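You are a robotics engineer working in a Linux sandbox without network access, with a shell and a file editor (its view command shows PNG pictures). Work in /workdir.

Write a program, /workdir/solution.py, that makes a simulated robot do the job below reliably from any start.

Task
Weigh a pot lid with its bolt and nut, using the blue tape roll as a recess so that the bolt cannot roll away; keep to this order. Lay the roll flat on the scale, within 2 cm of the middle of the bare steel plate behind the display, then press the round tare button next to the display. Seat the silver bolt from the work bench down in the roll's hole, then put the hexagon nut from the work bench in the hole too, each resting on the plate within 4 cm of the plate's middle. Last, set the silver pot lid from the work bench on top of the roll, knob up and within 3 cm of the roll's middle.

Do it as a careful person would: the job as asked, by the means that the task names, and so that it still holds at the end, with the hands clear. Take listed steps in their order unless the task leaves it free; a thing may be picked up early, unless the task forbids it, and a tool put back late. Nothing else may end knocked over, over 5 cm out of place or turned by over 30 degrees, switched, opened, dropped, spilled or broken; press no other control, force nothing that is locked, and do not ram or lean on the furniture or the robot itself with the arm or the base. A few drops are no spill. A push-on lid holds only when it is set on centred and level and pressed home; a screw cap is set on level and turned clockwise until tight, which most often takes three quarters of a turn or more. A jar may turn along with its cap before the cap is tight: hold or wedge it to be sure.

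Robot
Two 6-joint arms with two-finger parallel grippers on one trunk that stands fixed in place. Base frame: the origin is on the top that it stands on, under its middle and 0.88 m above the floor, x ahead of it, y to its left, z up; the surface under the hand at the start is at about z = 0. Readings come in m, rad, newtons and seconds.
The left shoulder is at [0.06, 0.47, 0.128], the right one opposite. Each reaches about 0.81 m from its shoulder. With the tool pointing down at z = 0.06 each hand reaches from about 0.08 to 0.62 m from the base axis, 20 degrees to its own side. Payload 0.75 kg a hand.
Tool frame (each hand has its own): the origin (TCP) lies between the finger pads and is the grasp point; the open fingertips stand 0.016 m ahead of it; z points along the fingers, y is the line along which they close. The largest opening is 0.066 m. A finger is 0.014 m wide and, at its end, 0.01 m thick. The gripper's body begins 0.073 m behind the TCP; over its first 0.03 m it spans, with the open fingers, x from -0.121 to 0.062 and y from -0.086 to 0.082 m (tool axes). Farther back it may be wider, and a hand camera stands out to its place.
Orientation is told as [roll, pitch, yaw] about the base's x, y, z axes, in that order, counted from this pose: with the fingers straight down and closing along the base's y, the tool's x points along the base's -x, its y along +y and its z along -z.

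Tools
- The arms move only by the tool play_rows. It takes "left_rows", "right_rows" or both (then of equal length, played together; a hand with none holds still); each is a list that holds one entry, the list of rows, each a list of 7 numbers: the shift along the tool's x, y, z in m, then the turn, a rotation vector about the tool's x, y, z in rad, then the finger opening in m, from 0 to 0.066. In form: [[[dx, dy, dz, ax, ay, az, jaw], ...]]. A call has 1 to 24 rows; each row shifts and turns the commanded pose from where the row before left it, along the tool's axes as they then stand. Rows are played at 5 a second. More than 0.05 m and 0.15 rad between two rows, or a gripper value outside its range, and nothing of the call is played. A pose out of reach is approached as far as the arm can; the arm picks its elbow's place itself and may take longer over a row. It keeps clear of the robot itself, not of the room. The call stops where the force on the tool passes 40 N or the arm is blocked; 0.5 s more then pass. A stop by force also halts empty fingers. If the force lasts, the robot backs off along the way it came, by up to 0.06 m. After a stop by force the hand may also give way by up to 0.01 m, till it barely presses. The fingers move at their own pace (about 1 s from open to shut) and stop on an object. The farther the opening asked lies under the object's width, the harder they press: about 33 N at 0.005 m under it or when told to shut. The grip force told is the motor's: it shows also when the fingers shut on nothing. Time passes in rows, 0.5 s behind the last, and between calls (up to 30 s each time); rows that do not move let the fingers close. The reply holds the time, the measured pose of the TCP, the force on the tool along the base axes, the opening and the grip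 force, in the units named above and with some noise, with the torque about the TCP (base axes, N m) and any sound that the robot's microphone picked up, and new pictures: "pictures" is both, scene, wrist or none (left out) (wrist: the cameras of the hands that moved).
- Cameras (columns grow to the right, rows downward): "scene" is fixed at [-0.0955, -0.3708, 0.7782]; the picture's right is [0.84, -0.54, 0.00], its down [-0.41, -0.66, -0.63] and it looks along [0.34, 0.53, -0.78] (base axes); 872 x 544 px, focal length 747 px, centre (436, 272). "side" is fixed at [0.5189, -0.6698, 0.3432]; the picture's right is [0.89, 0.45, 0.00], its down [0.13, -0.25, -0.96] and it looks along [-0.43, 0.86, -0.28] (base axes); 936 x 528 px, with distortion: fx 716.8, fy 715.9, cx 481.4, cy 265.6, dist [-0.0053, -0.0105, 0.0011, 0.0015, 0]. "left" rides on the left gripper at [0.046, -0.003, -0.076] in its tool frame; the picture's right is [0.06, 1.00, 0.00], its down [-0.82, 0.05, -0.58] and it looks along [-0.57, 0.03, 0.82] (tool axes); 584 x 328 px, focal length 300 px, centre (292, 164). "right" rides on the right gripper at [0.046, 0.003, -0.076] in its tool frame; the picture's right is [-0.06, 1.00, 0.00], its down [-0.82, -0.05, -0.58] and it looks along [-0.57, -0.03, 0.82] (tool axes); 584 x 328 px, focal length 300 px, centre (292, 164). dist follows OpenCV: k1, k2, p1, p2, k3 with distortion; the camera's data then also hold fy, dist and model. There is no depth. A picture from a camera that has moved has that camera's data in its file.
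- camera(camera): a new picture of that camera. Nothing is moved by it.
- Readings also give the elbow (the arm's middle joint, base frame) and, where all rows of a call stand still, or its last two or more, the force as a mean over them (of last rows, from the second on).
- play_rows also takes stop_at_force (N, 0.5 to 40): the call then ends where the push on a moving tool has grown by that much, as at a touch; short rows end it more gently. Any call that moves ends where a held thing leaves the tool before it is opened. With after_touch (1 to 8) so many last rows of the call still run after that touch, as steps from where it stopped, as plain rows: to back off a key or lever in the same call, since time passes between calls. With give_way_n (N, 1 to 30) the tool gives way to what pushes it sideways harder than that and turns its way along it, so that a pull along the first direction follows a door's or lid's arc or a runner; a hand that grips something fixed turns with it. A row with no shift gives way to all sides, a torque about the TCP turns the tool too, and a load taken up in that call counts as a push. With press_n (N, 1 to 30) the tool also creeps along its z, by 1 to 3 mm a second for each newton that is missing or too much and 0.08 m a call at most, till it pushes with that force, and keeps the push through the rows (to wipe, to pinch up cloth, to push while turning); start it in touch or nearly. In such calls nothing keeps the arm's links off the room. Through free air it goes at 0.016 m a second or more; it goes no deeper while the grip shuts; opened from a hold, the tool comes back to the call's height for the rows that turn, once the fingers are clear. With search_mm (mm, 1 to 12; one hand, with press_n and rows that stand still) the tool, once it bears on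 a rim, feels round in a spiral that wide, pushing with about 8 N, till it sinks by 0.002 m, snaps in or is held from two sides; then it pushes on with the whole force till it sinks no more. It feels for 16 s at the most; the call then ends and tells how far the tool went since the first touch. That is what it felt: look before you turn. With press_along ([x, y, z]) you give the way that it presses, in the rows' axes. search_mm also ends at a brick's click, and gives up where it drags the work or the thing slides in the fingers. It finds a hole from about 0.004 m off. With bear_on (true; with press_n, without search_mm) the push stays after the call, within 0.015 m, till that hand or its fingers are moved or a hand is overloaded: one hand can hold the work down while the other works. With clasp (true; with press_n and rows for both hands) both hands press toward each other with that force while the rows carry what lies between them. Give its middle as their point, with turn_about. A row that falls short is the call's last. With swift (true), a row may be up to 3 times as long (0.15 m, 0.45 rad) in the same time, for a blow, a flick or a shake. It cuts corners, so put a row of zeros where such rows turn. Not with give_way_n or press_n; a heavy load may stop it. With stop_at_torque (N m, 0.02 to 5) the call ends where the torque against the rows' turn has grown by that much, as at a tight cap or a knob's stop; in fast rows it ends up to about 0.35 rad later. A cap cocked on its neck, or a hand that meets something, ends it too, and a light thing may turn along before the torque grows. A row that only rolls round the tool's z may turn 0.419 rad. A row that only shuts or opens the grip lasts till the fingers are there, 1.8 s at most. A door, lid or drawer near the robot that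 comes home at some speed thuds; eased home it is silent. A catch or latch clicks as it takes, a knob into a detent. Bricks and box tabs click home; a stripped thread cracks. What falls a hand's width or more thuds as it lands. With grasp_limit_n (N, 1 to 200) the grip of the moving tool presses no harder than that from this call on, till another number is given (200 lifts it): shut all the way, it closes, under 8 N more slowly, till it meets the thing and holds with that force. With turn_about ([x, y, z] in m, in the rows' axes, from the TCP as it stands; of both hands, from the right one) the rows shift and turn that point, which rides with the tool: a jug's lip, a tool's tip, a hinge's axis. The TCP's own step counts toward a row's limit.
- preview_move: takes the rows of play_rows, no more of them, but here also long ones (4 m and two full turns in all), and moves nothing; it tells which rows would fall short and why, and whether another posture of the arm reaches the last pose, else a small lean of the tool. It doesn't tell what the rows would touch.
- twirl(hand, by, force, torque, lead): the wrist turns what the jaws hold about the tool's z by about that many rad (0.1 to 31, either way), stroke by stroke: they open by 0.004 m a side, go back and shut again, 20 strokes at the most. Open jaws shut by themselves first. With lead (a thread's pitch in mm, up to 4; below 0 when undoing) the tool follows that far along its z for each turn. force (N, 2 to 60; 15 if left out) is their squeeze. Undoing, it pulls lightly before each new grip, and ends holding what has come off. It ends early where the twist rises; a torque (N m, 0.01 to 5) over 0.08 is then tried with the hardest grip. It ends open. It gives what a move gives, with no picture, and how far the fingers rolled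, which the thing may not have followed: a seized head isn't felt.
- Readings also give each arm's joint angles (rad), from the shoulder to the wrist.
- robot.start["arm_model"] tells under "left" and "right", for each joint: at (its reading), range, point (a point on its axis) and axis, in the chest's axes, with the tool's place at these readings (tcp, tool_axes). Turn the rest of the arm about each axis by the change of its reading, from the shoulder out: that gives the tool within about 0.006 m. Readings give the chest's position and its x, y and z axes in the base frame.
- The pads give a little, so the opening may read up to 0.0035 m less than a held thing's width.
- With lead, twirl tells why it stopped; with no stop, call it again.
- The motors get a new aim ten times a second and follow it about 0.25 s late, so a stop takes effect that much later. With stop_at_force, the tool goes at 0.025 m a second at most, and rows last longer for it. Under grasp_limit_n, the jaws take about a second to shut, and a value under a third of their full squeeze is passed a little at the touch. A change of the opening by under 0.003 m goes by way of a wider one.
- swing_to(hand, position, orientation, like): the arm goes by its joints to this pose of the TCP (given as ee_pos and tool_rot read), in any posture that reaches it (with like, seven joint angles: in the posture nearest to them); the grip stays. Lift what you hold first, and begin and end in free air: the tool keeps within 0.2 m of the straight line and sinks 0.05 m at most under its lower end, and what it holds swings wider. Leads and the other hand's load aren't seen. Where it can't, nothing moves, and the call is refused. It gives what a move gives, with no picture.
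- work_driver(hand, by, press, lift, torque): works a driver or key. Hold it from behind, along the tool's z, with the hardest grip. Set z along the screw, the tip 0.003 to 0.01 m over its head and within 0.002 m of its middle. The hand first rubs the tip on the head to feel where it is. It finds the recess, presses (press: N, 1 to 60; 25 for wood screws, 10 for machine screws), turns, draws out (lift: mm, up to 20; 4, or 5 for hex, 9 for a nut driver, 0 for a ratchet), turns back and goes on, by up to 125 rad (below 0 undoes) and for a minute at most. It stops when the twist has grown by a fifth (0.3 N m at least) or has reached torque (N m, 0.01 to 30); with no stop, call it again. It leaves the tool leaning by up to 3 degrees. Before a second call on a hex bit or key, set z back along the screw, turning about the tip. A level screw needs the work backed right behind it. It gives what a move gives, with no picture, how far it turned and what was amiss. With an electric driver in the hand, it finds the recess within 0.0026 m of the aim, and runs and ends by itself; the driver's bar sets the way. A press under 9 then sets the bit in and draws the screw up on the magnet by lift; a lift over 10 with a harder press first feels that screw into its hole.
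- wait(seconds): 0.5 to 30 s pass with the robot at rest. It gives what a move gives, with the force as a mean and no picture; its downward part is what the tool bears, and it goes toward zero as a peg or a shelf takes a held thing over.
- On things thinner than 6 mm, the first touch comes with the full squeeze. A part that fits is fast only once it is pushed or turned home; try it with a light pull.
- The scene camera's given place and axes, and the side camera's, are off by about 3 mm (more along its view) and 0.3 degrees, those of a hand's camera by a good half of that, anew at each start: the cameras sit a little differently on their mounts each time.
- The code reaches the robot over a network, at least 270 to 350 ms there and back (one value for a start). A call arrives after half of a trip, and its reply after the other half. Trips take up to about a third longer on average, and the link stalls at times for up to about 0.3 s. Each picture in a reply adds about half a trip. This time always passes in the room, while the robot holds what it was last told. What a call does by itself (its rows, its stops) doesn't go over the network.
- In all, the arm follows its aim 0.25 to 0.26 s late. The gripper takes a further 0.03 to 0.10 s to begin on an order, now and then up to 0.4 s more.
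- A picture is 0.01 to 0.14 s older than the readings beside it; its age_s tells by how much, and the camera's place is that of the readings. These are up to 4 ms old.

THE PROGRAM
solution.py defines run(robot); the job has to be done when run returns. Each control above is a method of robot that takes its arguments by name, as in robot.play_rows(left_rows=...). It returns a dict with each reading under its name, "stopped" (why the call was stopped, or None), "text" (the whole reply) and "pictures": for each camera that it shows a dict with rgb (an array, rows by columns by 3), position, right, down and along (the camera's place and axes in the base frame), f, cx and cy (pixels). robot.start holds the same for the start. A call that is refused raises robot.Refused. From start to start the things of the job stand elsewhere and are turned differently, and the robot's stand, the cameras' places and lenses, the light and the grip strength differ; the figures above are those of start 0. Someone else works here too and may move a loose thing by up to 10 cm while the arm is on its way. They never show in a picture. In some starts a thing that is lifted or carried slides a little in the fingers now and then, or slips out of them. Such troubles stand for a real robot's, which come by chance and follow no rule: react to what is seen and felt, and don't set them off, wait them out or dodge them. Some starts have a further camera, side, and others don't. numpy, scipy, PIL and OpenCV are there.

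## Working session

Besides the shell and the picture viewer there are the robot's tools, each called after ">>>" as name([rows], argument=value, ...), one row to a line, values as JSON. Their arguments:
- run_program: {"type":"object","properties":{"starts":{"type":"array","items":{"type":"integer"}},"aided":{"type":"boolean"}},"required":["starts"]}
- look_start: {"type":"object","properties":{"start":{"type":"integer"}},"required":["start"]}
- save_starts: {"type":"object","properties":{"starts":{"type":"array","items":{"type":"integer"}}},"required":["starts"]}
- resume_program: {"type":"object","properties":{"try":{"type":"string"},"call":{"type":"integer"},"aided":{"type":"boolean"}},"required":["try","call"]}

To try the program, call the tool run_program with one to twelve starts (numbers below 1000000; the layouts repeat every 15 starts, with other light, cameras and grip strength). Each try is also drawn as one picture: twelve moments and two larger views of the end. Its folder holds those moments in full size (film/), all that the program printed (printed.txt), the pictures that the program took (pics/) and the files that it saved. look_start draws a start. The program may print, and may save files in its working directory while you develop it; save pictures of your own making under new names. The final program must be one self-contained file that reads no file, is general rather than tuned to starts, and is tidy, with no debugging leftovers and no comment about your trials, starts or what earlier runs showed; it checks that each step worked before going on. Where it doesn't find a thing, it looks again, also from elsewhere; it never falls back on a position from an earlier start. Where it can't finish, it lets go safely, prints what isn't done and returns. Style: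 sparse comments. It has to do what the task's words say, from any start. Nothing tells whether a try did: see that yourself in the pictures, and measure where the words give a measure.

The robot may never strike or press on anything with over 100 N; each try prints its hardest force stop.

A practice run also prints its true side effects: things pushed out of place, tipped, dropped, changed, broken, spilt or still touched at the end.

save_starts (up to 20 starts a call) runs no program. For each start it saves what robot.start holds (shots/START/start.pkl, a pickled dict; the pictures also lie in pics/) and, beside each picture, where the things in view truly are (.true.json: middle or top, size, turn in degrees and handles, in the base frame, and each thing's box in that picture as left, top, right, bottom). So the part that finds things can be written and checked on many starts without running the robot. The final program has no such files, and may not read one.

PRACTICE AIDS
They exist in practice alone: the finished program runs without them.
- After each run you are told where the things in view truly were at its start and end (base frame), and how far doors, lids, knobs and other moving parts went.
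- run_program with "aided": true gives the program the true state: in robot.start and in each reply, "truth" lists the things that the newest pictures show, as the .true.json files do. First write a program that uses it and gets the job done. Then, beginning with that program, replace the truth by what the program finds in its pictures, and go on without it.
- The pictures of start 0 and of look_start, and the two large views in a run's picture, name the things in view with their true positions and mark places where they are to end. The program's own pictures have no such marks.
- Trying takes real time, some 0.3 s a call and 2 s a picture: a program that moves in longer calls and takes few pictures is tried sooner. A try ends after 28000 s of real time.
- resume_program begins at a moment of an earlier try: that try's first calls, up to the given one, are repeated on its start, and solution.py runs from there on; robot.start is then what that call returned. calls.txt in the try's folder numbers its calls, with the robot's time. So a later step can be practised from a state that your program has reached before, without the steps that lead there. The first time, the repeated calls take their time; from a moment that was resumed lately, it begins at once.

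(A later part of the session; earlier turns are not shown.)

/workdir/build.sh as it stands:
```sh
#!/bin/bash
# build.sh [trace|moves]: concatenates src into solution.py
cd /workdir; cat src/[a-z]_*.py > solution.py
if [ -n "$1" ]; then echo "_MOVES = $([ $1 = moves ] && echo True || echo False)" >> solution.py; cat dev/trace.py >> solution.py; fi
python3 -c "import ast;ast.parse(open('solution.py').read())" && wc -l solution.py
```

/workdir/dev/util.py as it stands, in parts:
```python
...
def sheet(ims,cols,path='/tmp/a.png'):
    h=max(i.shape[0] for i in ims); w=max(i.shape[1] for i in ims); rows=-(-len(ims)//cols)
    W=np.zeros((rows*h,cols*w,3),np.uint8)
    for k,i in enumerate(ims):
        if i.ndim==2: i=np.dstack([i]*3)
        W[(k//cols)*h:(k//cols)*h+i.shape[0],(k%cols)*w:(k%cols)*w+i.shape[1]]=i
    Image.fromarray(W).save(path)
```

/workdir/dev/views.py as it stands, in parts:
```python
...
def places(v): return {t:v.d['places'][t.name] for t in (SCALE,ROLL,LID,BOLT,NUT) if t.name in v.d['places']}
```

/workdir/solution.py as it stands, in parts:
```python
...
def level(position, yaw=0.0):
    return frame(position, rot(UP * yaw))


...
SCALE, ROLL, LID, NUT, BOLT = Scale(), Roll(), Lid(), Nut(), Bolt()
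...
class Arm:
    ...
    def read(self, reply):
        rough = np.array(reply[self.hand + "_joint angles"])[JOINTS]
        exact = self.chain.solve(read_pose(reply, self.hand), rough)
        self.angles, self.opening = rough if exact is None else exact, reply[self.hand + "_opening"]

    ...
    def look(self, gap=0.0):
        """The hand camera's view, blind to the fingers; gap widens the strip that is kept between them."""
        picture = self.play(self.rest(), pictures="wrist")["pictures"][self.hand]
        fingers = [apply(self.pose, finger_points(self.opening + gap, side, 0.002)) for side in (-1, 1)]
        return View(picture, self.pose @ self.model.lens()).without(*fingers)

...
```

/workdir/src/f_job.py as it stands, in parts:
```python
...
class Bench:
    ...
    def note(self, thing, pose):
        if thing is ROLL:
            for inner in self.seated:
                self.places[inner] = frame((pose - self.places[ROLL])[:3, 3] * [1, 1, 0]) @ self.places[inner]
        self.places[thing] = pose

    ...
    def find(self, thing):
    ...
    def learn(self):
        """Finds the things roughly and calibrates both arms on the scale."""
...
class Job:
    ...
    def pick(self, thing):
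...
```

```bash
cd /workdir && cat src/f_job.py
```

```text
# ---------------------------------------------------------------- the bench

def distinct(matches, distance):
    """The three best matches that lie apart."""
    ranked = sorted(matches, key=merit, reverse=True)
    return [m for k, m in enumerate(ranked) if all(apart(m.pose, better.pose) > distance for better in ranked[:k])][:3]


class Bench:
    """Where the things are, and how to find them."""

    def __init__(self, robot, arms):
        self.robot, self.arms = robot, arms
        self.places, self.seated = {}, []

    def use(self, arm):
        for other in self.arms:
            if other is not arm:
                other.park()
        return arm

    def nearest(self, position):
        return min(self.arms, key=lambda arm: np.linalg.norm(arm.shoulder - position) - 0.15 * (not arm.parked))

    def note(self, thing, pose):
        if thing is ROLL:
            for inner in self.seated:
                self.places[inner] = frame((pose - self.places[ROLL])[:3, 3] * [1, 1, 0]) @ self.places[inner]
        self.places[thing] = pose

    def floors(self, thing):
        if thing is SCALE or SCALE not in self.places:
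            return [0.0]
        return [0.0, SCALE.height] + ([self.places[ROLL][2, 3] + ROLL.height] if thing.small and ROLL in self.places else [])

    def bears(self, thing, points, floor):
        """Tells at which points the thing can lie on a floor."""
        others = [(other, pose) for other, pose in self.places.items()
                  if other is not thing and (not other.small or other in self.seated)]
        free, borne = (np.min([np.ones(points.shape[:-1])] + [other.gap(pose, points - UP, z) for other, pose in others], axis=0)
                       for z in (floor, floor - 0.008))
        if thing is NUT and SCALE in self.places:
            free[np.linalg.norm(points - apply(self.places[SCALE], SCALE.button), axis=-1) < 0.012] = -1
        return (free > thing.berth) & ((borne < thing.size / 2) | (floor == 0)) | (thing is SCALE)

    def fit(self, view, thing, pose, reach):
        """Fits a thing that lies level or, if it is large, tilted."""
        turn = 0.15 if len(thing.turns) > 1 else 0.001
        match = view.fit(thing, pose, [0.004, 0.004, 0.002, 0.006, 0.006, turn], reach)
        if thing in (ROLL, LID) and match.likeness > 0.5:
            tilted = view.fit(thing, match.pose, [0.01, 0.01, 0.01, 0.15, 0.15, turn], 8)
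            match = tilted if tilted.score > match.score + 0.08 else match
        return match

    def polish(self, view, thing, pose):
        return max((self.fit(view, thing, variant @ jitter, 3 if thing.small else 6)
                    for variant in thing.variants(pose) for jitter in thing.jitters), key=merit)

    def search(self, view, thing, area, floors, count=4):
        poses = [pose for floor in floors
                 for pose in view.candidates(thing, area, floor, count, allowed=lambda points: self.bears(thing, points, floor))]
        found = [self.fit(view, thing, variant, 3 if thing.small else 4) for pose in poses for variant in thing.variants(pose)]
        return distinct([max(m, self.polish(view, thing, m.pose), key=merit) for m in distinct(found, thing.size)], thing.size)

    def follow(self, view, thing):
        """Looks whether a thing is where it was, and notes its exact pose."""
        match = self.polish(view, thing, self.places[thing])
        if match.merit > thing.sure:
            self.note(thing, match.pose)
        return match.merit > thing.sure

    def spot(self, view, thing, guess):
        """Searches a hand camera's view about a guess."""
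        found = self.search(view, thing, square(guess, 0.12), self.floors(thing))
        if found and found[0].merit > thing.sure:
            self.note(thing, found[0].pose)
        return bool(found) and found[0].merit > thing.sure

    def overview(self):
        self.use(None)
        names = [name for name in ("scene", "side") if name in self.robot.start["pictures"]]
        return [View(self.robot.camera(camera=name)["pictures"][name]) for name in names]

    def survey(self, thing, views):
        """The likeliest places of a thing by the fixed cameras."""
        found = distinct([match for view in views for match in self.search(view, thing, BENCH, [0.0], 8)], 0.05)
        return [level([*m.pose[:2, 3], 0.0], yaw_of(m.pose)) for m in found if m.merit > 0.6 * thing.sure]

    def guesses(self, thing, hint):
        """Where to look and how to turn the hand: the last place, the fixed cameras' picks, then all over the bench."""
        if hint is not None:
            yield from ((hint, turn) for turn in (0.0, 0.8, -0.8))
        yield from ((pose[:3, 3], 0.0) for pose in self.survey(thing, self.overview()))
        for y in (-0.16, -0.32, 0.0, 0.16, 0.32):
            yield from ((np.array([x, y, 0.0]), 0.0) for x in (0.2, 0.35))

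    def view_of(self, position, distance, turn=0.0):
        arm = self.nearest(position)
        pose = arm.viewpoint(position, distance, turn)
        if pose is None:
            return None
        self.use(arm).travel(pose)
        arm.grip(WIDE)
        return arm.look()

    def find(self, thing):
        hint = self.places[thing][:3, 3] if thing in self.places else None
        for guess, turn in self.guesses(thing, hint):
            view = self.view_of(guess, thing.distance, turn)
            if view is None:
                continue
            for other in (SCALE, ROLL, LID):
                if other is not thing and other in self.places:
                    self.follow(view, other)
            if self.spot(view, thing, guess):
                return
        raise Trouble(f"the {thing.name} was not found")

    def calibrate(self, arm, scale):
        """Sights the scale from several sides; tells whether it was there each time."""
        self.use(arm).model.reset()
        side, missed = -np.sign(arm.shoulder[1]), 0
        for distance, turn in [(0.33, -0.8), (0.3, 0.0), (0.27, 0.8), (0.23, -0.3), (0.3, 0.4), (0.27, -0.6)]:
            pose = arm.viewpoint(scale[:3, 3], distance, turn * side)
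            if pose is not None:
                arm.travel(pose, min(pose[2, 3], 0.17))
                view = arm.look()
                if arm.model.sightings:
                    match = view.fit(SCALE, scale, [0.004] * 3 + [0.02] * 3, 7)
                else:
                    turns = yaw_of(scale) + np.radians(np.arange(-10, 11, 2.5))
                    poses = view.candidates(SCALE, square(scale[:3, 3], 0.05), turns=turns) + [scale]
                    match = max((view.fit(SCALE, guess, [0.03, 0.03, 0.015, 0.08, 0.08, 0.1], 8) for guess in poses), key=merit)
                if match.merit > SCALE.sure:
                    arm.model.add(arm.angles, view, match, scale)
                if len(arm.model.sightings) == 4:
                    return True
        return False

    def learn(self):
        """Finds the things roughly and calibrates both arms on the scale."""
        views = self.overview()
        for thing in (SCALE, ROLL, LID, BOLT, NUT):
            self.places.update((thing, pose) for pose in self.survey(thing, views)[:1])
        for _ in range(3):
            if SCALE in self.places and all(self.calibrate(arm, self.places[SCALE]) for arm in self.arms[::-1]):
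                return
            self.find(SCALE)
        raise Trouble("the scale could not be sighted")

    def reads_zero(self, view):
        """Whether the display's writing is as short as "0 g"; None if it cannot be seen."""
        y, x = np.meshgrid(np.linspace(0.028, -0.028, 113), np.linspace(-0.075, -0.095, 41))
        points = apply(self.places[SCALE], np.dstack([x, y, np.full_like(x, SCALE.height)]))
        if not view.shows(points.reshape(-1, 3)).all():
            return None
        grey = sample(view.rgb, view.project(points))[..., 1].astype(float)
        dark, light = np.percentile(grey, [2, 75])
        inked = np.flatnonzero((grey < (dark + light) / 2)[:, 4:-4].sum(0) > 2)
        return np.ptp(inked) * 0.0005 < 0.03 if len(inked) and dark < 0.8 * light else None


# ---------------------------------------------------------------- the job

Plan = namedtuple("Plan", "cost arm grip")
BODY = np.array([[x, y, -0.073] for x in np.linspace(-0.121, 0.062, 5) for y in (-0.086, 0.0, 0.082)])
CARRY = 0.065


class Job:
    def __init__(self, robot):
        self.arms = [Arm(robot, hand) for hand in ("right", "left")]
        self.bench = Bench(robot, self.arms)
        self.places = self.bench.places

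    def costs(self, arm, thing, tools, jaw, floor, poses=None):
        """How awkward each tool pose is: by reach, wrist roll, lean and nearness to other things."""
        spread = lambda poses, points: np.einsum("nij,mj->nmi", poses[:, :3, :3], points) + poses[:, None, :3, 3]
        lifted = tools.copy()
        lifted[:, 2, 3] += CARRY - floor
        reach, roll = arm.strain(lifted)
        cost = 3 * np.clip((reach - 0.555) / 0.03, 0, None) ** 2 + (roll / 1.5) ** 4 + 6 * (1 + tools[:, 2, 2])
        cost[(reach > arm.REACH) | (np.abs(roll) > 2.4)] = np.inf
        heights = np.r_[0:0.031:0.005, 0.045, 0.06]
        points = spread(tools, np.vstack([finger_points(jaw, side, 0.001, heights) for side in (-1, 1)]))
        cost += 1e4 * np.maximum(-0.001 - points[..., 2].min(1), 0)
        if poses is not None and thing.small:
            points = np.hstack([points, spread(poses, thing.hull)])
        for other, pose in self.places.items():
            if other is not thing:
                cost += 20 * np.exp(-other.gap(pose, points, floor).min(1) / 0.003)
        body = spread(tools, BODY)
        behind = np.maximum(BENCH[1] + 0.025 - body[..., 0], body[..., 2] - 0.15).min(1)
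        trunk = np.hypot(body[..., 0], body[..., 1]).min(1) - 0.05
        return cost + 8 * np.exp(-behind / 0.01) + 8 * np.exp(-trunk / 0.01)

    def plate(self):
        return self.places[SCALE] @ frame(SCALE.plate)

    def goals(self, thing, arm):
        """The poses in which a thing may be set down."""
        if thing is ROLL:
            return np.array([level([*self.plate()[:2, 3], SCALE.height], turn) for turn in thing.alike])
        hole = np.array([*self.places[ROLL][:2, 3], SCALE.height])
        if thing is LID:
            return np.array([level(hole + UP * (ROLL.height - LID.hollow), turn) for turn in thing.alike])
        if thing is BOLT:
            # Across the other arm's way and a little towards it, to leave room for the nut.
            way = next(other for other in self.arms if other is not arm).bearing(hole)
            return np.array([level(hole - 0.008 * heading(way), way + turn) @ frame([0.001, 0, 0]) for turn in (-np.pi / 2, np.pi / 2)])
        spots = np.vstack([arc(radius, 0, count)[:-1] for radius, count in ((0.007, 8), (0.011, 16), (0.015, 24), (0.019, 24))])
        return np.array([level(hole + spot, turn) for spot in spots for turn in Thing.alike])

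    def placing(self, arm, thing, grip):
        """The cost and the pose of the best way to set down a thing held so."""
        poses = self.goals(thing, arm)
        costs = self.costs(arm, thing, poses @ grip, thing.width + 0.007, poses[0, 2, 3], poses)
        return costs.min(), poses[costs.argmin()]

    def plan(self, thing):
        """The best arm and grip, the tool's pose in the thing's frame, for both taking and placing."""
        pose, plans = self.places[thing], []
        for arm in self.arms:
            for pinch in np.array(thing.pinches):
                for lean in np.radians([0, 8, 16, 24] + [-8] * (thing is BOLT)):
                    tip = pinch + UP * 0.005 * abs(lean)
                    grips = np.array([hand_pose(tip if thing is BOLT else rot(UP * turn) @ tip, turn, lean) for turn in thing.alike])
                    costs = self.costs(arm, thing, pose @ grips, thing.width + 2 * thing.slack, pose[2, 3])
                    for index in np.argsort(costs)[:2 if thing is BOLT else 1]:
                        if np.isfinite(costs[index]) and arm.solve(pose @ grips[index]) is not None:
                            plans.append(Plan(costs[index] + self.placing(arm, thing, grips[index])[0], arm, grips[index]))
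        best = min(plans, key=lambda plan: plan.cost, default=None)
        if best is None or not np.isfinite(best.cost):
            raise Trouble(f"the {thing.name} is out of reach")
        return best

    def settle(self, thing):
        """Puts a thing's noted pose level on its floor, unless it is clearly tilted or raised."""
        pose = self.places[thing]
        floor = min(self.bench.floors(thing), key=lambda z: abs(z - pose[2, 3]))
        if tilt_of(pose) < 0.06 and abs(floor - pose[2, 3]) < 0.005:
            self.places[thing] = level([*pose[:2, 3], floor], yaw_of(pose))
        return self.places[thing]

    def pick(self, thing):
        planned = self.settle(thing)
        _, arm, grip = self.plan(thing)
        self.bench.use(arm).travel(raised(planned @ grip, 0.05))
        arm.grip(WIDE)
        if not self.bench.follow(arm.look(), thing):
            raise Mishap("it is no longer there")
        pose = self.settle(thing)
        if abs(wrap(yaw_of(pose) - yaw_of(planned))) > 2:
            grip = thing.variants(np.eye(4))[1] @ grip
        arm.grip(thing.width + 2 * thing.slack)
        if not arm.lower(pose @ grip, [0.03, 0.015, 0.006, 0.0]) and arm.pose[2, 3] > (pose @ grip)[2, 3] + thing.height / 2:
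            raise Mishap("the fingers met something")
        arm.grip(0.0)
        if not thing.width - 0.006 < arm.opening < thing.width + 0.005:
            raise Mishap("the grasp missed")
        arm.held = arm.opening
        off = (inverse(pose) @ arm.pose - grip)[:3, 3]
        return arm, frame(off - (off @ grip[:3, 1]) * grip[:3, 1]) @ grip

    def in_hand(self, view, arm, thing, grip):
        """The grip as it is now: the thing may have slid or swung between the fingers."""
        shifts = [frame([x, 0, 0], rot([0, pitch, 0])) for x in (0, -0.005, 0.005) for pitch in (0, -0.25, 0.25)]
        poses = [arm.pose @ shift @ inverse(grip) for shift in (shifts if thing is BOLT else shifts[:1])]
        match = max((view.fit(thing, pose, [0.003] * 3 + [0.1] * 3, 6) for pose in poses), key=lambda match: match.score)
        return inverse(match.pose) @ arm.pose if match.score > thing.sure else grip

    def set_down(self, arm, thing, tool):
        """Lowers a held thing till it is borne; tells whether that was at about the right height."""
        borne = not arm.lower(tool, [0.034, 0.022, 0.013, 0.005]) or arm.touch(0.014, 0.0025)
        return borne and arm.pose[2, 3] - tool[2, 3] < (0.005 if thing.small else 0.018)

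    def release(self, arm, thing):
        arm.grip(arm.opening + (0.009 if thing.small else 0.02))
        arm.rise(max(arm.CRUISE, arm.pose[2, 3] + 0.05))

    def place(self, arm, thing, grip):
        source, height = self.places[thing], max(CARRY, self.places[thing][2, 3] + 0.025) + grip[2, 3]
        for _ in range(3):
            arm.rise(height)
            goal = self.placing(arm, thing, grip)[1]
            arm.travel(raised(goal @ grip, CARRY - goal[2, 3]), height)
            view = arm.look(0.006)
            self.in_hand(view, arm, thing, grip)
            if thing.small:
                self.bench.follow(view, ROLL)
                goal = self.placing(arm, thing, grip)[1]
            if self.set_down(arm, thing, goal @ grip):
                self.places[thing] = goal
                self.in_hand(arm.look(0.006), arm, thing, grip)
                return self.release(arm, thing)
        arm.travel(raised(source @ grip, 0.04), height)
        self.set_down(arm, thing, source @ grip)
        self.release(arm, thing)

    def in_place(self, thing):
        pose, plate = self.places[thing], self.plate()
        over = pose[2, 3] - SCALE.height
        if thing is ROLL:
            return apart(pose, plate) < 0.013 and abs(over) < 0.005 and tilt_of(pose) < 0.08
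        if thing is LID:
            return apart(pose, self.places[ROLL]) < 0.02 and 0.002 < over < 0.02 and tilt_of(pose) < 0.12
        inside = np.linalg.norm((apply(pose, thing.hull) - self.places[ROLL][:3, 3])[:, :2], axis=1).max() < ROLL.hole + 0.004
        return inside and apart(pose, plate) < 0.036 and abs(over) < 0.006

    def back_off(self):
        for arm in self.arms:
            if not arm.parked:
                arm.grip(max(arm.opening + 0.009, arm.jaw))
                arm.rise(arm.CRUISE)

    def put(self, thing):
        for attempt in range(9):
            arm = None
            try:
                self.bench.find(thing)
                if self.in_place(thing):
                    self.bench.seated += [thing] * thing.small
                    return
                if attempt < 8:
                    arm, grip = self.pick(thing)
                    self.place(arm, thing, grip)
            except Mishap as mishap:
                print(f"{thing.name}: {mishap}")
                if arm:
                    self.places[thing] = level([*(arm.pose @ inverse(grip))[:2, 3], 0.0])
                self.back_off()
        raise Trouble(f"the {thing.name} could not be put in its place")

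    def tare(self):
        for attempt in range(5):
            try:
                button = apply(self.settle(SCALE), SCALE.button)
                arm = self.bench.use(self.bench.nearest(button))
                tools = np.array([hand_pose(button, turn) for turn in Thing.alike])
                tool = tools[self.costs(arm, None, tools, 0.0, SCALE.height).argmin()]
                arm.travel(raised(tool, 0.06))
                arm.grip(0.0)
                if arm.lower(tool, [0.028, 0.013, 0.004]):
                    arm.touch(0.012, 0.004 + 0.001 * attempt)
                arm.rise(arm.CRUISE)
                for turn in (0.0, 0.7, -0.7):
                    view = self.bench.view_of(apply(self.places[SCALE], SCALE.display[:4].mean(0)), 0.21, turn)
                    zero = self.bench.reads_zero(view) if view and self.bench.follow(view, SCALE) else None
                    if zero is not None:
                        break
                if zero:
                    return
                self.bench.find(SCALE)
            except Mishap as mishap:
                print(f"tare: {mishap}")
                self.back_off()
        raise Trouble("the scale does not read zero")


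def run(robot):
    job = Job(robot)
    steps = [("finding the things", job.bench.learn), ("roll on the scale", lambda: job.put(ROLL)), ("tare", job.tare),
             ("bolt in the roll", lambda: job.put(BOLT)), ("nut in the roll", lambda: job.put(NUT)),
             ("lid on the roll", lambda: job.put(LID))]
    try:
        while steps:
            steps[0][1]()
            steps.pop(0)
        print("Done.")
    except (Trouble, Mishap, robot.Refused) as trouble:
        print(f"Stopped: {trouble}. Not done: {', '.join(name for name, _ in steps)}.")
        job.back_off()
    job.bench.use(None)
```

```bash
cd /workdir && cat dev/trace.py dev/core.py dev/views.py dev/util.py; ls; ls -d */ | head -50
```

```text
# ================= dev tracing (not in the final file)
import pickle, traceback, time as _time
_NAMES = {'scale': 'kitchen scale', 'roll': 'masking tape', 'lid': 'metal lid', 'nut': 'nut', 'bolt': 'bolt'}
_LOG, _STATE = [], dict(truth={}, calls=0, time=0.0, stack=[], reply=None)


class _Robot:
    def __init__(s, robot):
        s.robot, s.start, s.Refused = robot, robot.start, robot.Refused
        s.note(robot.start)

    def note(s, r):
        for t in r.get('truth') or []:
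            _STATE['truth'][t['name']] = t
        _STATE['time'] = r.get('time', _STATE['time'])
        if 'left_ee_pos' in r:
            _STATE['reply'] = r
        if r.get('stopped'):
            print('   STOP', _STATE['calls'], r['stopped'])
        elif r.get('text') and not r['text'].startswith('time') and 'left_ee_pos' in r:
            print('   TEXT', _STATE['calls'], r['text'].split('time:')[0][:250])
        for line in (r.get('text') or '').split('\n'):
            if 'sound' in line or 'heard' in line:
                print('   SOUND', _STATE['calls'], line)

    def __getattr__(s, name):
        def call(**k):
            _STATE['calls'] += 1
            r = getattr(s.robot, name)(**k)
            s.note(r)
            return r
        return call


def _true(thing):
    t = _STATE['truth'].get(_NAMES[thing.name])
    return None if t is None else level([t['centre'][0], t['centre'][1], t['foot_top_z'][0]], np.radians(t['yaw'] + (90 if thing is SCALE else 0)))


def _fmt(x):
    if isinstance(x, Match):
        return 'M(%s s%.2f v%.2f l%.2f)' % (_fmt(x.pose), x.score, x.seen, x.likeness)
    if isinstance(x, np.ndarray) and x.shape == (4, 4):
        if x[2, 2] < 0:
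            return '[%.1f %.1f %.1f y%.0f lean%.0f]' % (*x[:3, 3] * 1e3, np.degrees(wrap(yaw_of(x) + np.pi)), 180 - np.degrees(tilt_of(x)))
        return '[%.1f %.1f %.1f y%.0f t%.0f]' % (*x[:3, 3] * 1e3, np.degrees(yaw_of(x)), np.degrees(tilt_of(x)))
    if isinstance(x, np.ndarray):
        return np.array2string(x, precision=3, suppress_small=True) if x.size < 8 else 'arr'
    if isinstance(x, (Thing,)):
        return x.name
    if isinstance(x, Arm):
        return x.hand
    if isinstance(x, View):
        return 'V%s' % getattr(x, 'index', '')
    if isinstance(x, (list, tuple)):
        return '(' + ' '.join(_fmt(y) for y in x[:3]) + ')'
    if isinstance(x, (float, np.floating)):
        return '%.4g' % x
    return str(x)


def _wrap(cls, name, show=True):
    if not hasattr(cls, name):
        return
    f = getattr(cls, name)

    def g(self, *a, **k):
        _STATE['stack'].append(name + ':' + ','.join(x.name for x in a if isinstance(x, Thing)))
        try:
            out = f(self, *a, **k)
        except Exception as e:
            if show: print('%d %s %s !! %s' % (_STATE['calls'], name, ' '.join(map(_fmt, a)), e))
            raise
        finally:
            _STATE['stack'].pop()
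        extra = ''
        if cls is Arm:
            extra = ' at %s o%.1f' % (_fmt(self.pose), self.opening * 1e3)
            if name in ('move', 'lower'):
                extra = ' err %s' % np.round(twist_between(a[0], self.pose)[:3] * 1e3, 1)
        if name == 'follow':
            if not out and _STATE['stack'][-1].startswith('find'): return out
            extra = ' ' + _fmt(self.places[a[1]]) + ' ' + _fmt(_STATE['fit'])
        if name == 'search': a = a[:2]; out_show = out[:1] + [m for m in out if apart(m.pose, out[0].pose) > 0.015][:1]
        if name == 'in_hand' and _true(a[2]) is not None:
            t = _STATE['truth'][_NAMES[a[2].name]]
            extra = ' mid in tool %s o%.1f' % (np.round(apply(inverse(a[1].pose), t['centre']) * 1e3, 1), a[1].opening * 1e3)
        for x in a:
            if isinstance(x, Thing) and _true(x) is not None:
                extra += ' true ' + _fmt(_true(x)) + ' t%s' % _STATE['truth'][_NAMES[x.name]]['tilt']
        if show:
            print('%d %s%s %s -> %s%s' % (_STATE['calls'], '  ' * (cls is Arm), name, ' '.join(map(_fmt, a)), _fmt(out_show if name == 'search' else out), extra))
        if isinstance(out, View) or (isinstance(out, list) and out and isinstance(out[0], View)):
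            for v in out if isinstance(out, list) else [out]:
                v.index = len(_LOG)
                _LOG.append(dict(jpg=cv2.imencode('.png', v.rgb)[1], valid=np.packbits(v.valid), pose=v.pose, focal=v.focal, centre=v.centre, dist=v.dist,
                                 tag='/'.join(_STATE['stack']), call=_STATE['calls'], truth=dict(_STATE['truth']),
                                 tool=self.pose if cls is Arm else None, opening=getattr(self, 'opening', None), hand=getattr(self, 'hand', None),
                                 places={t.name: p for t, p in _STATE['job'].places.items()}))
        return out
    setattr(cls, name, g)


for _n in 'move touch lower'.split():
    _wrap(Arm, _n, _n != 'move' or _MOVES)
_wrap(Arm, 'look', False)
for _n in 'overview calibrate find learn'.split():
    _wrap(Bench, _n, False)
for _n in 'survey search follow reads_zero'.split():
    _wrap(Bench, _n)
_wrap(Job, 'put', False)
for _n in 'plan pick tare in_place in_hand set_down place'.split():
    _wrap(Job, _n)
_fit = Bench.fit
def _fit2(self, *a):
    _STATE['fit'] = _fit(self, *a)
    return _STATE['fit']
Bench.fit = _fit2
_add = Calibration.add
def _add2(self, angles, view, match, truth):
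    _add(self, angles, view, match, truth)
    print('   cal %.2f seen %.2f off %s -> %s' % (match.score, match.seen, np.round(twist_between(truth, match.pose) * 1e3), np.round(self.values[:6] * 1e3)))
Calibration.add = _add2
_init = Job.__init__
def _init2(self, robot):
    _STATE['job'] = self
    _init(self, robot)
Job.__init__ = _init2
_run = run


def run(robot):
    t0 = _time.time()
    try:
        _run(_Robot(robot))
    except BaseException:
        print(traceback.format_exc())
    print('END calls %d time %.0f real %.0f' % (_STATE['calls'], _STATE['time'], _time.time() - t0))
    pickle.dump(_LOG, open('views.pkl', 'wb'))
import glob as _g
for _f in sorted(_g.glob('/workdir/src/[a-z]_*.py')): exec(compile(open(_f).read(),_f,'exec'))
import pickle, json, time
from util import sheet, load
np.set_printoptions(linewidth=200,suppress=True)
NAMES={'scale':'kitchen scale','roll':'masking tape','lid':'metal lid','nut':'nut','bolt':'bolt'}
def true_pose(truth,thing):
    t=[t for t in truth if t['name']==NAMES[thing.name]]
    if not t: return None
    t=t[0]; return level([t['centre'][0],t['centre'][1],t['foot_top_z'][0]],np.radians(t['yaw']+(90 if thing is SCALE else 0)))
def hand_view(r,h,cal):
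    pic=r['pictures'][h]; q=cal.chain.solve(read_pose(r,h),np.array(r[h+'_joint angles'])[JOINTS])
    return View(pic,cal.tool(q)@cal.lens()).without(*[apply(cal.tool(q),finger_points(r[h+'_opening'],s,.002)) for s in(-1,1)]),q
def draw(v,thing,pose,im=None,col=(255,0,0),k=1):
    if im is None:
        im=v.rgb.copy(); im[v.valid==0]=im[v.valid==0]//2+np.uint8([0,40,0])
        im=cv2.resize(im,None,fx=k,fy=k,interpolation=cv2.INTER_CUBIC)
    e=thing.edges(apply(inverse(pose),v.pose[:3,3]))
    for u,w in v.project(apply(pose,e[:,:3]))*k: cv2.circle(im,(int(u),int(w)),1,col,-1)
    return im
def crop(v,im,pose,half,k=1,size=None):
    u,w=v.project(pose[:3,3][None])[0]*k
    o=cv2.getRectSubPix(im,(2*half,2*half),(float(u),float(w)))
    return o if size is None else cv2.resize(o,(size,size),interpolation=cv2.INTER_AREA)
from core import *
import glob
def views(run):
    out=[]
    for d in pickle.load(open(glob.glob(f'/workdir/runs/{run}*/views.pkl')[0],'rb')):
        v=View.__new__(View); v.rgb=cv2.imdecode(d['jpg'],1); v.valid=np.unpackbits(d['valid'])[:v.rgb.shape[0]*v.rgb.shape[1]].reshape(v.rgb.shape[:2]).copy()
        v.pose,v.focal,v.centre,v.dist,v.fields,v.d=d['pose'],d['focal'],d['centre'],d['dist'],{},d; out.append(v)
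    return out
def label(im,t):
    im=im.copy(); cv2.putText(im,t,(4,im.shape[0]-6),0,.5,(255,255,0),1); return im
if __name__=='__main__':
    import sys
    V=views(sys.argv[1]); ims=[]
    for k in map(int,sys.argv[2].split(',')):
        v=V[k]; im=v.rgb.copy(); c=cv2.findContours(v.valid,cv2.RETR_LIST,cv2.CHAIN_APPROX_NONE)[0]; cv2.drawContours(im,c,-1,(0,160,0),1)
        if im.shape[1]>600: im=cv2.resize(im,(584,int(im.shape[0]*584/im.shape[1])),interpolation=cv2.INTER_AREA)
        ims.append(label(im,'%d %s'%(k,v.d['tag'])))
    sheet(ims,int(sys.argv[3]) if len(sys.argv)>3 else 3)
def places(v): return {t:v.d['places'][t.name] for t in (SCALE,ROLL,LID,BOLT,NUT) if t.name in v.d['places']}
import numpy as np, cv2, pickle, json, glob
from PIL import Image
def load(s):
    d=pickle.load(open(f'/workdir/shots/{s}/start.pkl','rb')); T={}
    for f in glob.glob(f'/workdir/shots/{s}/pics/*.true.json'):
        for t in json.load(open(f))['things']: T[t['name']]=t
    return d,T
def proj(c,P):
    P=np.asarray(P,float)-c['position']
    x,y,z=P@c['right'],P@c['down'],P@c['along']
    x,y=x/z,y/z
    if 'dist' in c:
        k1,k2,p1,p2,k3=c['dist']; r2=x*x+y*y; k=1+k1*r2+k2*r2**2+k3*r2**3
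        x,y=x*k+2*p1*x*y+p2*(r2+2*x*x),y*k+p1*(r2+2*y*y)+2*p2*x*y
    return np.stack([c['f']*x+c['cx'],c.get('fy',c['f'])*y+c['cy']],-1)
def ortho(c,x0,x1,y0,y1,z,res):
    xs=np.arange(x1,x0,-res); ys=np.arange(y1,y0,-res)
    Y,X=np.meshgrid(ys,xs); uv=proj(c,np.stack([X,Y,np.full_like(X,z)],-1)).astype(np.float32)
    return cv2.remap(c['rgb'],uv[...,0]-.5,uv[...,1]-.5,cv2.INTER_CUBIC)
def sheet(ims,cols,path='/tmp/a.png'):
    h=max(i.shape[0] for i in ims); w=max(i.shape[1] for i in ims); rows=-(-len(ims)//cols)
    W=np.zeros((rows*h,cols*w,3),np.uint8)
    for k,i in enumerate(ims):
        if i.ndim==2: i=np.dstack([i]*3)
        W[(k//cols)*h:(k//cols)*h+i.shape[0],(k%cols)*w:(k%cols)*w+i.shape[1]]=i
    Image.fromarray(W).save(path)
build.sh
dev
pics
runs
shots
solution.py
src
start0
dev/
pics/
runs/
shots/
src/
start0/
```

```bash
cd /workdir && ls runs runs/006*start1 && head -c 6000 runs/006*start1/printed.txt
```

```text
runs:
002_start0
003_start1
003_start10
003_start11
003_start2
003_start3
003_start4
003_start5
003_start9
004_start0
005_start0
006_start1
006_start2
006_start3
006_start4

runs/006_start1:
calls.txt
film
film.png
pics
printed.txt
solution.py
views.pkl
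4 search V0 scale -> (M([314.8 -82.7 0.6 y-0 t0] s0.67 v1.00 l1.00) M([277.6 406.6 -0.3 y-88 t0] s0.48 v1.00 l1.00)) true [305.0 -81.0 0.0 y0 t0] t0
4 search V1 scale -> (M([299.5 -85.5 -0.4 y-0 t0] s0.84 v1.00 l1.00) M([417.7 -252.8 0.5 y-177 t0] s0.47 v1.00 l1.00)) true [305.0 -81.0 0.0 y0 t0] t0
4 survey scale (V0 V1) -> ([299.5 -85.5 0.0 y-0 t0] [277.6 406.6 0.0 y-88 t0] [417.7 -252.8 0.0 y-177 t0]) true [305.0 -81.0 0.0 y0 t0] t0
4 search V0 roll -> (M([339.4 -290.2 0.7 y0 t0] s0.85 v1.00 l1.00) M([270.3 424.5 -0.8 y0 t0] s0.56 v1.00 l0.00)) true [332.0 -290.0 0.0 y-119 t0] t0
4 search V1 roll -> (M([333.5 -290.3 -2.8 y0 t0] s0.88 v1.00 l1.00) M([261.0 409.8 0.0 y-0 t0] s0.49 v1.00 l0.00)) true [332.0 -290.0 0.0 y-119 t0] t0
4 survey roll (V0 V1) -> ([333.5 -290.3 0.0 y0 t0]) true [332.0 -290.0 0.0 y-119 t0] t0
4 search V0 lid -> (M([357.2 120.2 0.9 y-0 t0] s0.75 v1.00 l1.00) M([262.6 415.6 -0.2 y-0 t0] s0.40 v1.00 l1.00)) true [350.0 120.0 0.0 y-90 t0] t0
4 search V1 lid -> (M([351.5 117.9 0.1 y-0 t0] s0.75 v1.00 l1.00) M([285.5 438.0 0.8 y-0 t0] s0.42 v1.00 l1.00)) true [350.0 120.0 0.0 y-90 t0] t0
4 survey lid (V0 V1) -> ([357.2 120.2 0.0 y-0 t0] [285.5 438.0 0.0 y-0 t0] [354.6 -259.9 0.0 y-0 t0]) true [350.0 120.0 0.0 y-90 t0] t0
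4 search V0 bolt -> (M([185.5 -257.0 -1.2 y149 t0] s0.71 v1.00 l1.00) M([362.5 481.4 0.1 y96 t0] s0.65 v1.00 l0.40)) true [182.0 -258.0 0.0 y148 t0] t0
4 search V1 bolt -> (M([179.7 -258.9 0.1 y148 t0] s0.54 v1.00 l1.00) M([266.4 87.9 -0.0 y-65 t0] s0.37 v1.00 l0.47)) true [182.0 -258.0 0.0 y148 t0] t0
4 survey bolt (V0 V1) -> ([185.5 -257.0 0.0 y149 t0] [362.5 481.4 0.0 y96 t0]) true [182.0 -258.0 0.0 y148 t0] t0
4 search V0 nut -> (M([218.7 25.3 1.0 y50 t0] s0.83 v1.00 l1.00) M([302.9 530.0 0.6 y10 t0] s0.34 v1.00 l1.00)) true [208.0 27.0 0.0 y74 t0] t0
4 search V1 nut -> (M([226.1 403.7 -0.3 y2 t0] s0.44 v1.00 l1.00) M([208.5 514.2 1.0 y30 t0] s0.48 v1.00 l0.72)) true [208.0 27.0 0.0 y74 t0] t0
4 survey nut (V0 V1) -> ([218.7 25.3 0.0 y50 t0] [226.1 403.7 0.0 y2 t0] [208.5 514.2 0.0 y30 t0]) true [208.0 27.0 0.0 y74 t0] t0
   cal 0.90 seen 0.85 off [11. 26.  0. 38.  5. 49.] -> [ 19.   4.   1.   5. -45. -21.]
   cal 0.82 seen 0.61 off [-1.  0.  1. 10.  3. -0.] -> [ 19.   4.   2.   5. -50. -21.]
   cal 0.90 seen 0.59 off [ 0.  2.  2. 14.  3.  2.] -> [ 19.   2.   7.   4. -58. -22.]
   cal 0.81 seen 0.59 off [-1. -1.  0. 11. -3. -1.] -> [ 17.   2.   8.   5. -61. -27.]
   cal 0.94 seen 0.87 off [  2.  16.  -2.   6. -23.  40.] -> [-17.  -6.  -4.  17.  26.  21.]
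   cal 0.75 seen 0.73 off [-1. -1.  1.  3. -2. -3.] -> [-11.  -5.  -4.  14.  28.  28.]
   cal 0.88 seen 0.50 off [ 2. -0.  1.  1. 15.  6.] -> [-5. -4. -2.  8. 24. 34.]
   cal 0.74 seen 0.50 off [ 1.  0. -1. -9. -9. -8.] -> [-1. -7.  2.  8. 23. 41.]
24 search V10 roll -> (M([327.8 -292.6 1.4 y0 t0] s0.98 v0.97 l1.00) M([349.8 -170.3 18.2 y-0 t0] s0.33 v0.41 l0.16)) true [332.0 -290.0 0.0 y-119 t0] t0
24 in_place roll -> False true [332.0 -290.0 0.0 y-119 t0] t0
24 plan roll -> (0.03123 right [-45.4 12.2 21.0 y75 lean0]) true [332.0 -290.0 0.0 y-119 t0] t0
27 follow V11 roll -> True [328.4 -294.7 0.5 y0 t0] M([328.4 -294.7 0.5 y0 t0] s0.96 v0.56 l1.00) true [332.0 -290.0 0.0 y-119 t0] t0
32   lower [283.0 -282.5 21.0 y75 lean0] (0.03 0.015 0.006) -> True err [-0.8 -0.2 -1.2]
33 pick roll -> (right [-45.2 13.0 19.8 y75 lean0]) true [330.0 -290.0 0.0 y-120 t0] t0
   STOP 35 stopped in row 10 (right hand): the held thing left the tool; the commanded pose is now the measured one
35 place right roll [-45.2 13.0 19.8 y75 lean0] !! it slipped out of the fingers
roll: it slipped out of the fingers
40 follow V12 scale -> True [299.3 -86.0 0.9 y-0 t0] M([299.3 -86.0 0.9 y-0 t0] s0.79 v0.49 l1.00) true [305.0 -81.0 0.0 y0 t0] t0
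40 follow V12 lid -> True [346.9 117.3 2.1 y-0 t0] M([346.9 117.3 2.1 y-0 t0] s0.65 v0.65 l1.00) true [350.0 120.0 0.0 y-90 t0] t0
40 search V12 roll -> (M([316.8 -173.9 17.3 y0 t18] s0.86 v0.48 l1.00)) true [321.0 -173.0 -7.0 y-126 t0] t18
40 in_place roll -> False true [321.0 -173.0 -7.0 y-126 t0] t18
40 plan roll -> (0.2923 right [-45.4 12.2 21.0 y75 lean0]) true [321.0 -173.0 -7.0 y-126 t0] t18
43 follow V13 roll -> True [318.0 -174.4 17.1 y-0 t18] M([318.0 -174.4 17.1 y-0 t18] s0.92 v0.45 l1.00) true [321.0 -173.0 -7.0 y-126 t0] t18
46   lower [272.6 -169.2 40.8 y74 lean18] (0.03 0.015 0.006) -> False err [ 1.3  2.2 20.1]
46 pick roll !! the fingers met something
roll: the fingers met something
51 follow V14 scale -> True [300.2 -85.1 0.8 y-0 t0] M([300.2 -85.1 0.8 y-0 t0] s0.70 v0.67 l1.00) true [305.0 -81.0 0.0 y0 t0] t0
51 follow V14 lid -> True [347.2 118.1 3.0 y-0 t0] M([347.2 118.1 3.0 y-0 t0] s0.78 v0.26 l1.00) true [350.0 120.0 0.0 y-90 t0] t0
51 search V14 roll -> (M([316.8 -173.5 17.6 y0 t17] s0.93 v0.98 l1.00)) true [321.0 -173.0 -7.0 y-126 t0] t18
51 in_place roll -> False true [321.0 -173.0 -7.0 y-126 t0] t18
51 plan roll -> (0.2749 right [-45.4 12.2 21.0 y75 lean0]) true [321.0 -173.0 -7.0 y-126 t0] t18
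54 follow V15 roll -> True [318.1 -174.5 17.1 y0 t17] M([318.1 -174.5 17.1 y0 t17] s0.89 v0.43 l1.00) true [321.0 -173.0 -7.0 y-126 t0] t18
57   lower [272.7 -169.1 40.8 y74 lean17] (0.03 0.015 0.006) -> False err [ 1.   0.8 22.7]
57 pick roll !! the fingers met something
roll: the fingers met something
62 follow V16 scale -> True [300.2 -85.1 0.7 y-0 t0] M([300.2 -85.1 0.7 y-0 t0] s0.69 v0.70 l1.00) true [305.0 -81.0 0.0 y0 t0] t0
62 follow V16 lid -> True [346.7 117.7 3.1 y-0 t0] M([346.7 117.7 3.1 y-0 t0] s0.78 v0.26 l1.00) true [350.0 120.0 0.0 y-90 t0] t0
62 search V16 roll -> (M([316.9 -173.3 17.4 y0 t17] s0.92 v1.00 l1.00)) true [321.0 -173.0 -7.0 y-126 t0] t18
62 in_place roll -> False true [321.0 -173.0 -7.0 y-126 t0] t18
62 plan roll -> (0.275 right [-45.4 12.2 21.0 y75 lean0]) true [321.0 -173.0 -7.0 y-126 t0] t18
65 follow V17 roll -> True [318.3 -174.4 17.0 y0 t17] M([318.3 -174.4 17.0 y0 t17] s0.91 v0.44 l1.00) true [321.0 -173.0 -7.0 y-126 t0] t18
68   lo
```

```bash
cd /workdir && sed -n 25,70p runs/006*start1/calls.txt | cut -c1-200; cat shots/1/pics/*scene.true.json | head -c 4000
```

```text
25 70.0 s play_rows
26 71.5 s play_rows
27 72.5 s play_rows
28 74.4 s play_rows
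29 76.0 s play_rows
30 77.5 s play_rows
31 78.9 s play_rows
32 80.2 s play_rows
33 81.8 s play_rows
34 83.9 s play_rows
35 86.9 s play_rows
36 88.4 s play_rows
37 90.0 s play_rows
38 91.7 s play_rows
39 93.7 s play_rows
40 94.8 s play_rows
41 97.4 s play_rows
42 98.9 s play_rows
43 99.9 s play_rows
44 101.8 s play_rows
45 103.8 s play_rows
46 105.7 s play_rows
47 107.2 s play_rows
48 109.0 s play_rows
49 111.3 s play_rows
50 112.7 s play_rows
51 113.8 s play_rows
52 116.4 s play_rows
53 117.8 s play_rows
54 118.9 s play_rows
55 120.7 s play_rows
56 122.6 s play_rows
57 124.3 s play_rows
58 125.7 s play_rows
59 127.6 s play_rows
60 129.8 s play_rows
61 131.3 s play_rows
62 132.3 s play_rows
63 134.9 s play_rows
64 136.4 s play_rows
65 137.4 s play_rows
66 139.3 s play_rows
67 141.2 s play_rows
68 142.8 s play_rows
69 144.3 s play_rows
70 146.2 s play_rows
{"time_s": 0.0, "things": [{"name": "masking tape", "centre": [0.332, -0.29, 0.013], "size": [0.112, 0.112, 0.025], "yaw": -119.0, "tilt": 0, "foot_top_z": [0.0, 0.025], "box": [293, 377, 397, 462]}, {"name": "kitchen scale pan", "top": [0.323, -0.081, 0.018], "size": [0.146, 0.14], "yaw": -90.0}, {"name": "kitchen scale tare button", "centre": [0.219, -0.136, 0.019], "handles": [[0.219, -0.136, 0.021]], "moves": "slides", "axis": [0.0, 0.0, -1.0], "now": -0.0, "shut_open": [0.0, 0.002], "box": [422, 315, 435, 325]}, {"name": "bolt", "centre": [0.182, -0.258, 0.009], "size": [0.058, 0.02, 0.017], "yaw": 148.0, "tilt": 0, "foot_top_z": [0.0, 0.017], "box": [318, 321, 339, 356]}, {"name": "nut", "centre": [0.208, 0.027, 0.004], "size": [0.019, 0.016, 0.008], "yaw": 74.0, "tilt": 0, "foot_top_z": [0.0, 0.008], "box": [523, 286, 537, 298]}, {"name": "metal lid", "centre": [0.35, 0.12, 0.031], "size": [0.175, 0.175, 0.062], "yaw":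 -90.0, "tilt": 0, "foot_top_z": [0.0, 0.062], "handles": [[0.35, 0.12, 0.054]], "box": [581, 290, 721, 383]}, {"name": "kitchen scale", "centre": [0.305, -0.081, 0.009], "size": [0.17, 0.22, 0.018], "yaw": -90.0, "tilt": 0, "foot_top_z": [0.0, 0.018], "box": [405, 287, 598, 411]}, {"name": "copper drum", "centre": [0.588, -0.239, 0.072], "size": [0.26, 0.26, 0.144], "yaw": -70.0, "tilt": 0, "foot_top_z": [0.0, 0.144], "box": [352, 406, 672, 544]}, {"name": "sanding block", "centre": [0.27, 0.27, 0.015], "size": [0.11, 0.062, 0.03], "yaw": -10.0, "tilt": 0, "foot_top_z": [0.0, 0.03], "box": [655, 236, 738, 299]}, {"name": "copper drum", "centre": [0.62, -0.558, 0.072], "size": [0.26, 0.26, 0.144], "yaw": -20.0, "tilt": 0, "foot_top_z": [0.0, 0.144]}, {"name": "hand brush", "centre": [0.4, 0.37, 0.039], "size": [0.284, 0.036, 0.078], "yaw": -87.0, "tilt": 0, "foot_top_z": [0.0, 0.078], "handles": [[0.396, 0.454, 0.063]], "box": [747, 242, 872, 316]}]}
```

```bash
cd /workdir && python3 - <<'E'
s=open('dev/trace.py').read()
s=s.replace("import pickle, traceback, time as _time\n","""import pickle, traceback, time as _time
_print, _OUT = print, open('trace.txt', 'w')
def print(*a):
    _print(*a, file=_OUT, flush=True)
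    if not str(a[0])[:1].isdigit() and not str(a[0]).startswith(' '):
        _print(*a)
""")
s=s.replace("""        s.note(robot.start)
""","""        s.note(robot.start)
        if 'arm_model' not in s.start or len(s.start.get('pictures') or {}) < 3:
            print('RESUMED', list(s.start)[:40], list(s.start.get('pictures') or {}))
""")
open('dev/trace.py','w').write(s)
E
cp src/f_job.py /tmp/f_job.bak
./build.sh moves
cat >> solution.py <<'E'

def _run(robot):
    job = Job(robot)
    job.bench.learn()
    job.bench.find(ROLL)
    try:
        job.pick(ROLL)
    except Mishap:
        job.arms[0].look()
        for n in ('scene','side'):
            robot.camera(camera=n)
E
```

```text
1195 solution.py
```

>>> resume_program(try="006_start1", call=40, aided=true)

```text
start 1: the program ran to its end; ended at 93 s after 0 calls; force stops 0; side effects: none; picture: runs/007_start1/film.png
truly, at the start (base frame, m): masking tape middle [0.332, -0.29, 0.013], turned -119.0 degrees; kitchen scale pan top [0.323, -0.081, 0.018], turned -90.0 degrees; kitchen scale tare button middle [0.219, -0.136, 0.019], slid to -0.0 (shut 0.0, open 0.002); bolt middle [0.182, -0.258, 0.009], turned 148.0 degrees; nut middle [0.208, 0.027, 0.004], turned 74.0 degrees; metal lid middle [0.35, 0.12, 0.031], turned -90.0 degrees; kitchen scale middle [0.305, -0.081, 0.009], turned -90.0 degrees; copper drum middle [0.588, -0.239, 0.072], turned -70.0 degrees; sanding block middle [0.27, 0.27, 0.015], turned -10.0 degrees; copper drum middle [0.62, -0.558, 0.072], turned -20.0 degrees; hand brush middle [0.4, 0.37, 0.039], turned -87.0 degrees
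truly, at the end (base frame, m): masking tape middle [0.322, -0.171, 0.03], turned -124.0 degrees; kitchen scale pan top [0.323, -0.081, 0.018], turned -90.0 degrees; kitchen scale tare button middle [0.219, -0.136, 0.019], slid to -0.0 (shut 0.0, open 0.002); bolt middle [0.182, -0.258, 0.009], turned 148.0 degrees; nut middle [0.208, 0.027, 0.004], turned 74.0 degrees; metal lid middle [0.35, 0.12, 0.031], turned -90.0 degrees; kitchen scale middle [0.305, -0.081, 0.009], turned -90.0 degrees; degreaser bottle trigger middle [0.375, 0.609, 0.18], turned to -0.0 degrees (shut 0.0, open 20.0); polish tin middle [0.265, 0.42, 0.014], turned -80.0 degrees; degreaser bottle middle [0.385, 0.58, 0.112], turned -70.0 degrees; hand brush middle [0.4, 0.37, 0.039], turned -87.0 degrees; sanding block middle [0.27, 0.27, 0.015], turned -10.0 degrees; copper drum middle [0.588, -0.239, 0.072], turned -70.0 degrees; index card middle [0.25, 0.6, 0.001], turned -86.0 degrees; ink pad middle [0.143, 0.625, 0.008], turned 0.0 degrees; pot handle middle [0.046, 0.653, 0.008], turned -81.0 degrees
truly, parts that move: kitchen scale tare button slides from 0 (shut) to 2 (open) mm: -0 at the start, -0 to -0 on the way, -0 at the end; degreaser bottle trigger turns from 0 (shut) to 20 (open) degrees: -0 at the start, -0 to -0 on the way, -0 at the end
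RESUMED ['stopped', 'text', 'time', 'left_ee_pos', 'left_tool_rot', 'left_contact_force', 'left_mean force', 'left_ft_torque', 'left_opening', 'left_grip_force', 'left_joint angles', 'left_elbow', 'right_ee_pos', 'right_tool_rot', 'right_contact_force', 'right_mean force', 'right_ft_torque', 'right_opening', 'right_grip_force', 'right_joint angles', 'right_elbow', "right joints allow a turn about the tool's z of", 'chest position', 'chest axes', 'truth', 'pictures', 'arm_model'] ['right']
Traceback (most recent call last):
  File "solution.py", line 1191, in run
    _run(_Robot(robot))
    ~~~~^^^^^^^^^^^^^^^
  File "solution.py", line 1198, in _run
    job = Job(robot)
  File "solution.py", line 1183, in _init2
    _init(self, robot)
    ~~~~~^^^^^^^^^^^^^
  File "solution.py", line 845, in __init__
    self.arms = [Arm(robot, hand) for hand in ("right", "left")]
                 ~~~^^^^^^^^^^^^^
  File "solution.py", line 525, in __init__
    lens = inverse(read_pose(robot.start, hand)) @ camera_pose(robot.start["pictures"][hand])
                                                               ~~~~~~~~~~~~~~~~~~~~~~~^^^^^^
KeyError: 'left'

END calls 0 time 92 real 0
```

```bash
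cd /workdir && python3 - <<'E'
s=open('dev/trace.py').read()
s=s.replace("""            print('RESUMED', list(s.start)[:40], list(s.start.get('pictures') or {}))
""","""            s.start = dict(s.start, pictures={})
            for n in ('scene', 'side', 'left', 'right'):
                try: s.start['pictures'][n] = robot.camera(camera=n)['pictures'][n]
                except robot.Refused: pass
""")
open('dev/trace.py','w').write(s)
E
./build.sh moves
cat >> solution.py <<'E'

def _run(robot):
    job = Job(robot)
    job.bench.learn()
    job.places[ROLL]=level([.32,-.175,0])
    job.bench.find(ROLL)
    try:
        job.pick(ROLL)
    except Mishap:
        job.arms[0].look()
        for n in ('scene','side'):
            robot.camera(camera=n)
E
```

```text
1198 solution.py
```

>>> resume_program(try="006_start1", call=40, aided=true)

```text
start 1: the program ran to its end; ended at 173 s after 38 calls; force stops 0; side effects: masking tape is still touched; picture: runs/008_start1/film.png
truly, at the start (base frame, m): masking tape middle [0.332, -0.29, 0.013], turned -119.0 degrees; kitchen scale pan top [0.323, -0.081, 0.018], turned -90.0 degrees; kitchen scale tare button middle [0.219, -0.136, 0.019], slid to -0.0 (shut 0.0, open 0.002); bolt middle [0.182, -0.258, 0.009], turned 148.0 degrees; nut middle [0.208, 0.027, 0.004], turned 74.0 degrees; metal lid middle [0.35, 0.12, 0.031], turned -90.0 degrees; kitchen scale middle [0.305, -0.081, 0.009], turned -90.0 degrees; copper drum middle [0.588, -0.239, 0.072], turned -70.0 degrees; sanding block middle [0.27, 0.27, 0.015], turned -10.0 degrees; copper drum middle [0.62, -0.558, 0.072], turned -20.0 degrees; hand brush middle [0.4, 0.37, 0.039], turned -87.0 degrees
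truly, at the end (base frame, m): masking tape middle [0.32, -0.168, 0.03], turned -120.0 degrees; kitchen scale pan top [0.323, -0.081, 0.018], turned -90.0 degrees; kitchen scale tare button middle [0.219, -0.136, 0.019], slid to -0.0 (shut 0.0, open 0.002); bolt middle [0.182, -0.258, 0.009], turned 148.0 degrees; nut middle [0.208, 0.027, 0.004], turned 74.0 degrees; metal lid middle [0.35, 0.12, 0.031], turned -90.0 degrees; kitchen scale middle [0.305, -0.081, 0.009], turned -90.0 degrees; degreaser bottle trigger middle [0.375, 0.609, 0.18], turned to -0.0 degrees (shut 0.0, open 20.0); polish tin middle [0.265, 0.42, 0.014], turned -80.0 degrees; degreaser bottle middle [0.385, 0.58, 0.112], turned -70.0 degrees; hand brush middle [0.4, 0.37, 0.039], turned -87.0 degrees; sanding block middle [0.27, 0.27, 0.015], turned -10.0 degrees; copper drum middle [0.588, -0.239, 0.072], turned -70.0 degrees; index card middle [0.25, 0.6, 0.001], turned -86.0 degrees; ink pad middle [0.143, 0.625, 0.008], turned 0.0 degrees; pot handle middle [0.046, 0.653, 0.008], turned -81.0 degrees
truly, parts that move: kitchen scale tare button slides from 0 (shut) to 2 (open) mm: -0 at the start, -0 to -0 on the way, -0 at the end; degreaser bottle trigger turns from 0 (shut) to 20 (open) degrees: -0 at the start, -0 to -0 on the way, -0 at the end
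END calls 34 time 173 real 127
```

```bash
cd /workdir && tail -12 runs/008_start1/trace.txt; ls runs/008_start1/pics | tail -4; cd dev; python3 - <<'E'
from util import *
import glob
f=sorted(glob.glob('/workdir/runs/008_start1/pics/*.png'))[-3:]
ims=[np.array(Image.open(x).convert('RGB')) for x in f]
print([i.shape for i in ims])
sheet([ims[0],cv2.resize(ims[1][250:450,300:600],None,fx=2,fy=2),cv2.resize(ims[2][150:400,250:600],None,fx=1.7,fy=1.7)],2)
E
```

```text
25 search V10 roll -> (M([316.6 -172.0 18.4 y0 t18] s0.93 v0.95 l1.00)) true [322.0 -171.0 -7.0 y-124 t0] t18
25 plan roll -> (0.3023 right [-45.4 12.2 21.0 y75 lean0]) true [322.0 -171.0 -7.0 y-124 t0] t18
26   move [271.2 -166.9 115.0 y74 lean18] -> True err [ 2.1  0.7 -1.3]
27   move [271.2 -166.9 92.2 y74 lean18] -> True err [-2.2  0.2  0.1]
28 follow V11 roll -> True [317.2 -172.9 17.5 y0 t18] M([317.2 -172.9 17.5 y0 t18] s0.87 v0.42 l1.00) true [322.0 -171.0 -7.0 y-124 t0] t18
30   move [271.8 -167.8 71.2 y74 lean18] 0.007 0.008 -> True err [-0.6  0.4 -0.3]
31   move [271.8 -167.8 56.2 y74 lean18] 0.007 0.005 -> True err [ 1.4 -0.4  0.2]
32   move [271.8 -167.8 47.2 y74 lean18] 0.007 0.005 -> True err [ 1.6 -0.7  0.2]
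33   move [271.8 -167.8 41.2 y74 lean18] 0.007 0.005 -> True err [ 1.3  0.5 -0.8]
33   lower [271.8 -167.8 41.2 y74 lean18] (0.03 0.015 0.006) -> True err [ 1.3  0.5 -0.8]
34 pick roll -> (right [-45.4 12.1 19.2 y75 lean0]) true [320.0 -168.0 -5.0 y-120 t0] t18
END calls 34 time 173 real 127
089_right.json
089_right.png
093_right.json
093_right.png
[(328, 584, 3), (328, 584, 3), (328, 584, 3)]
```

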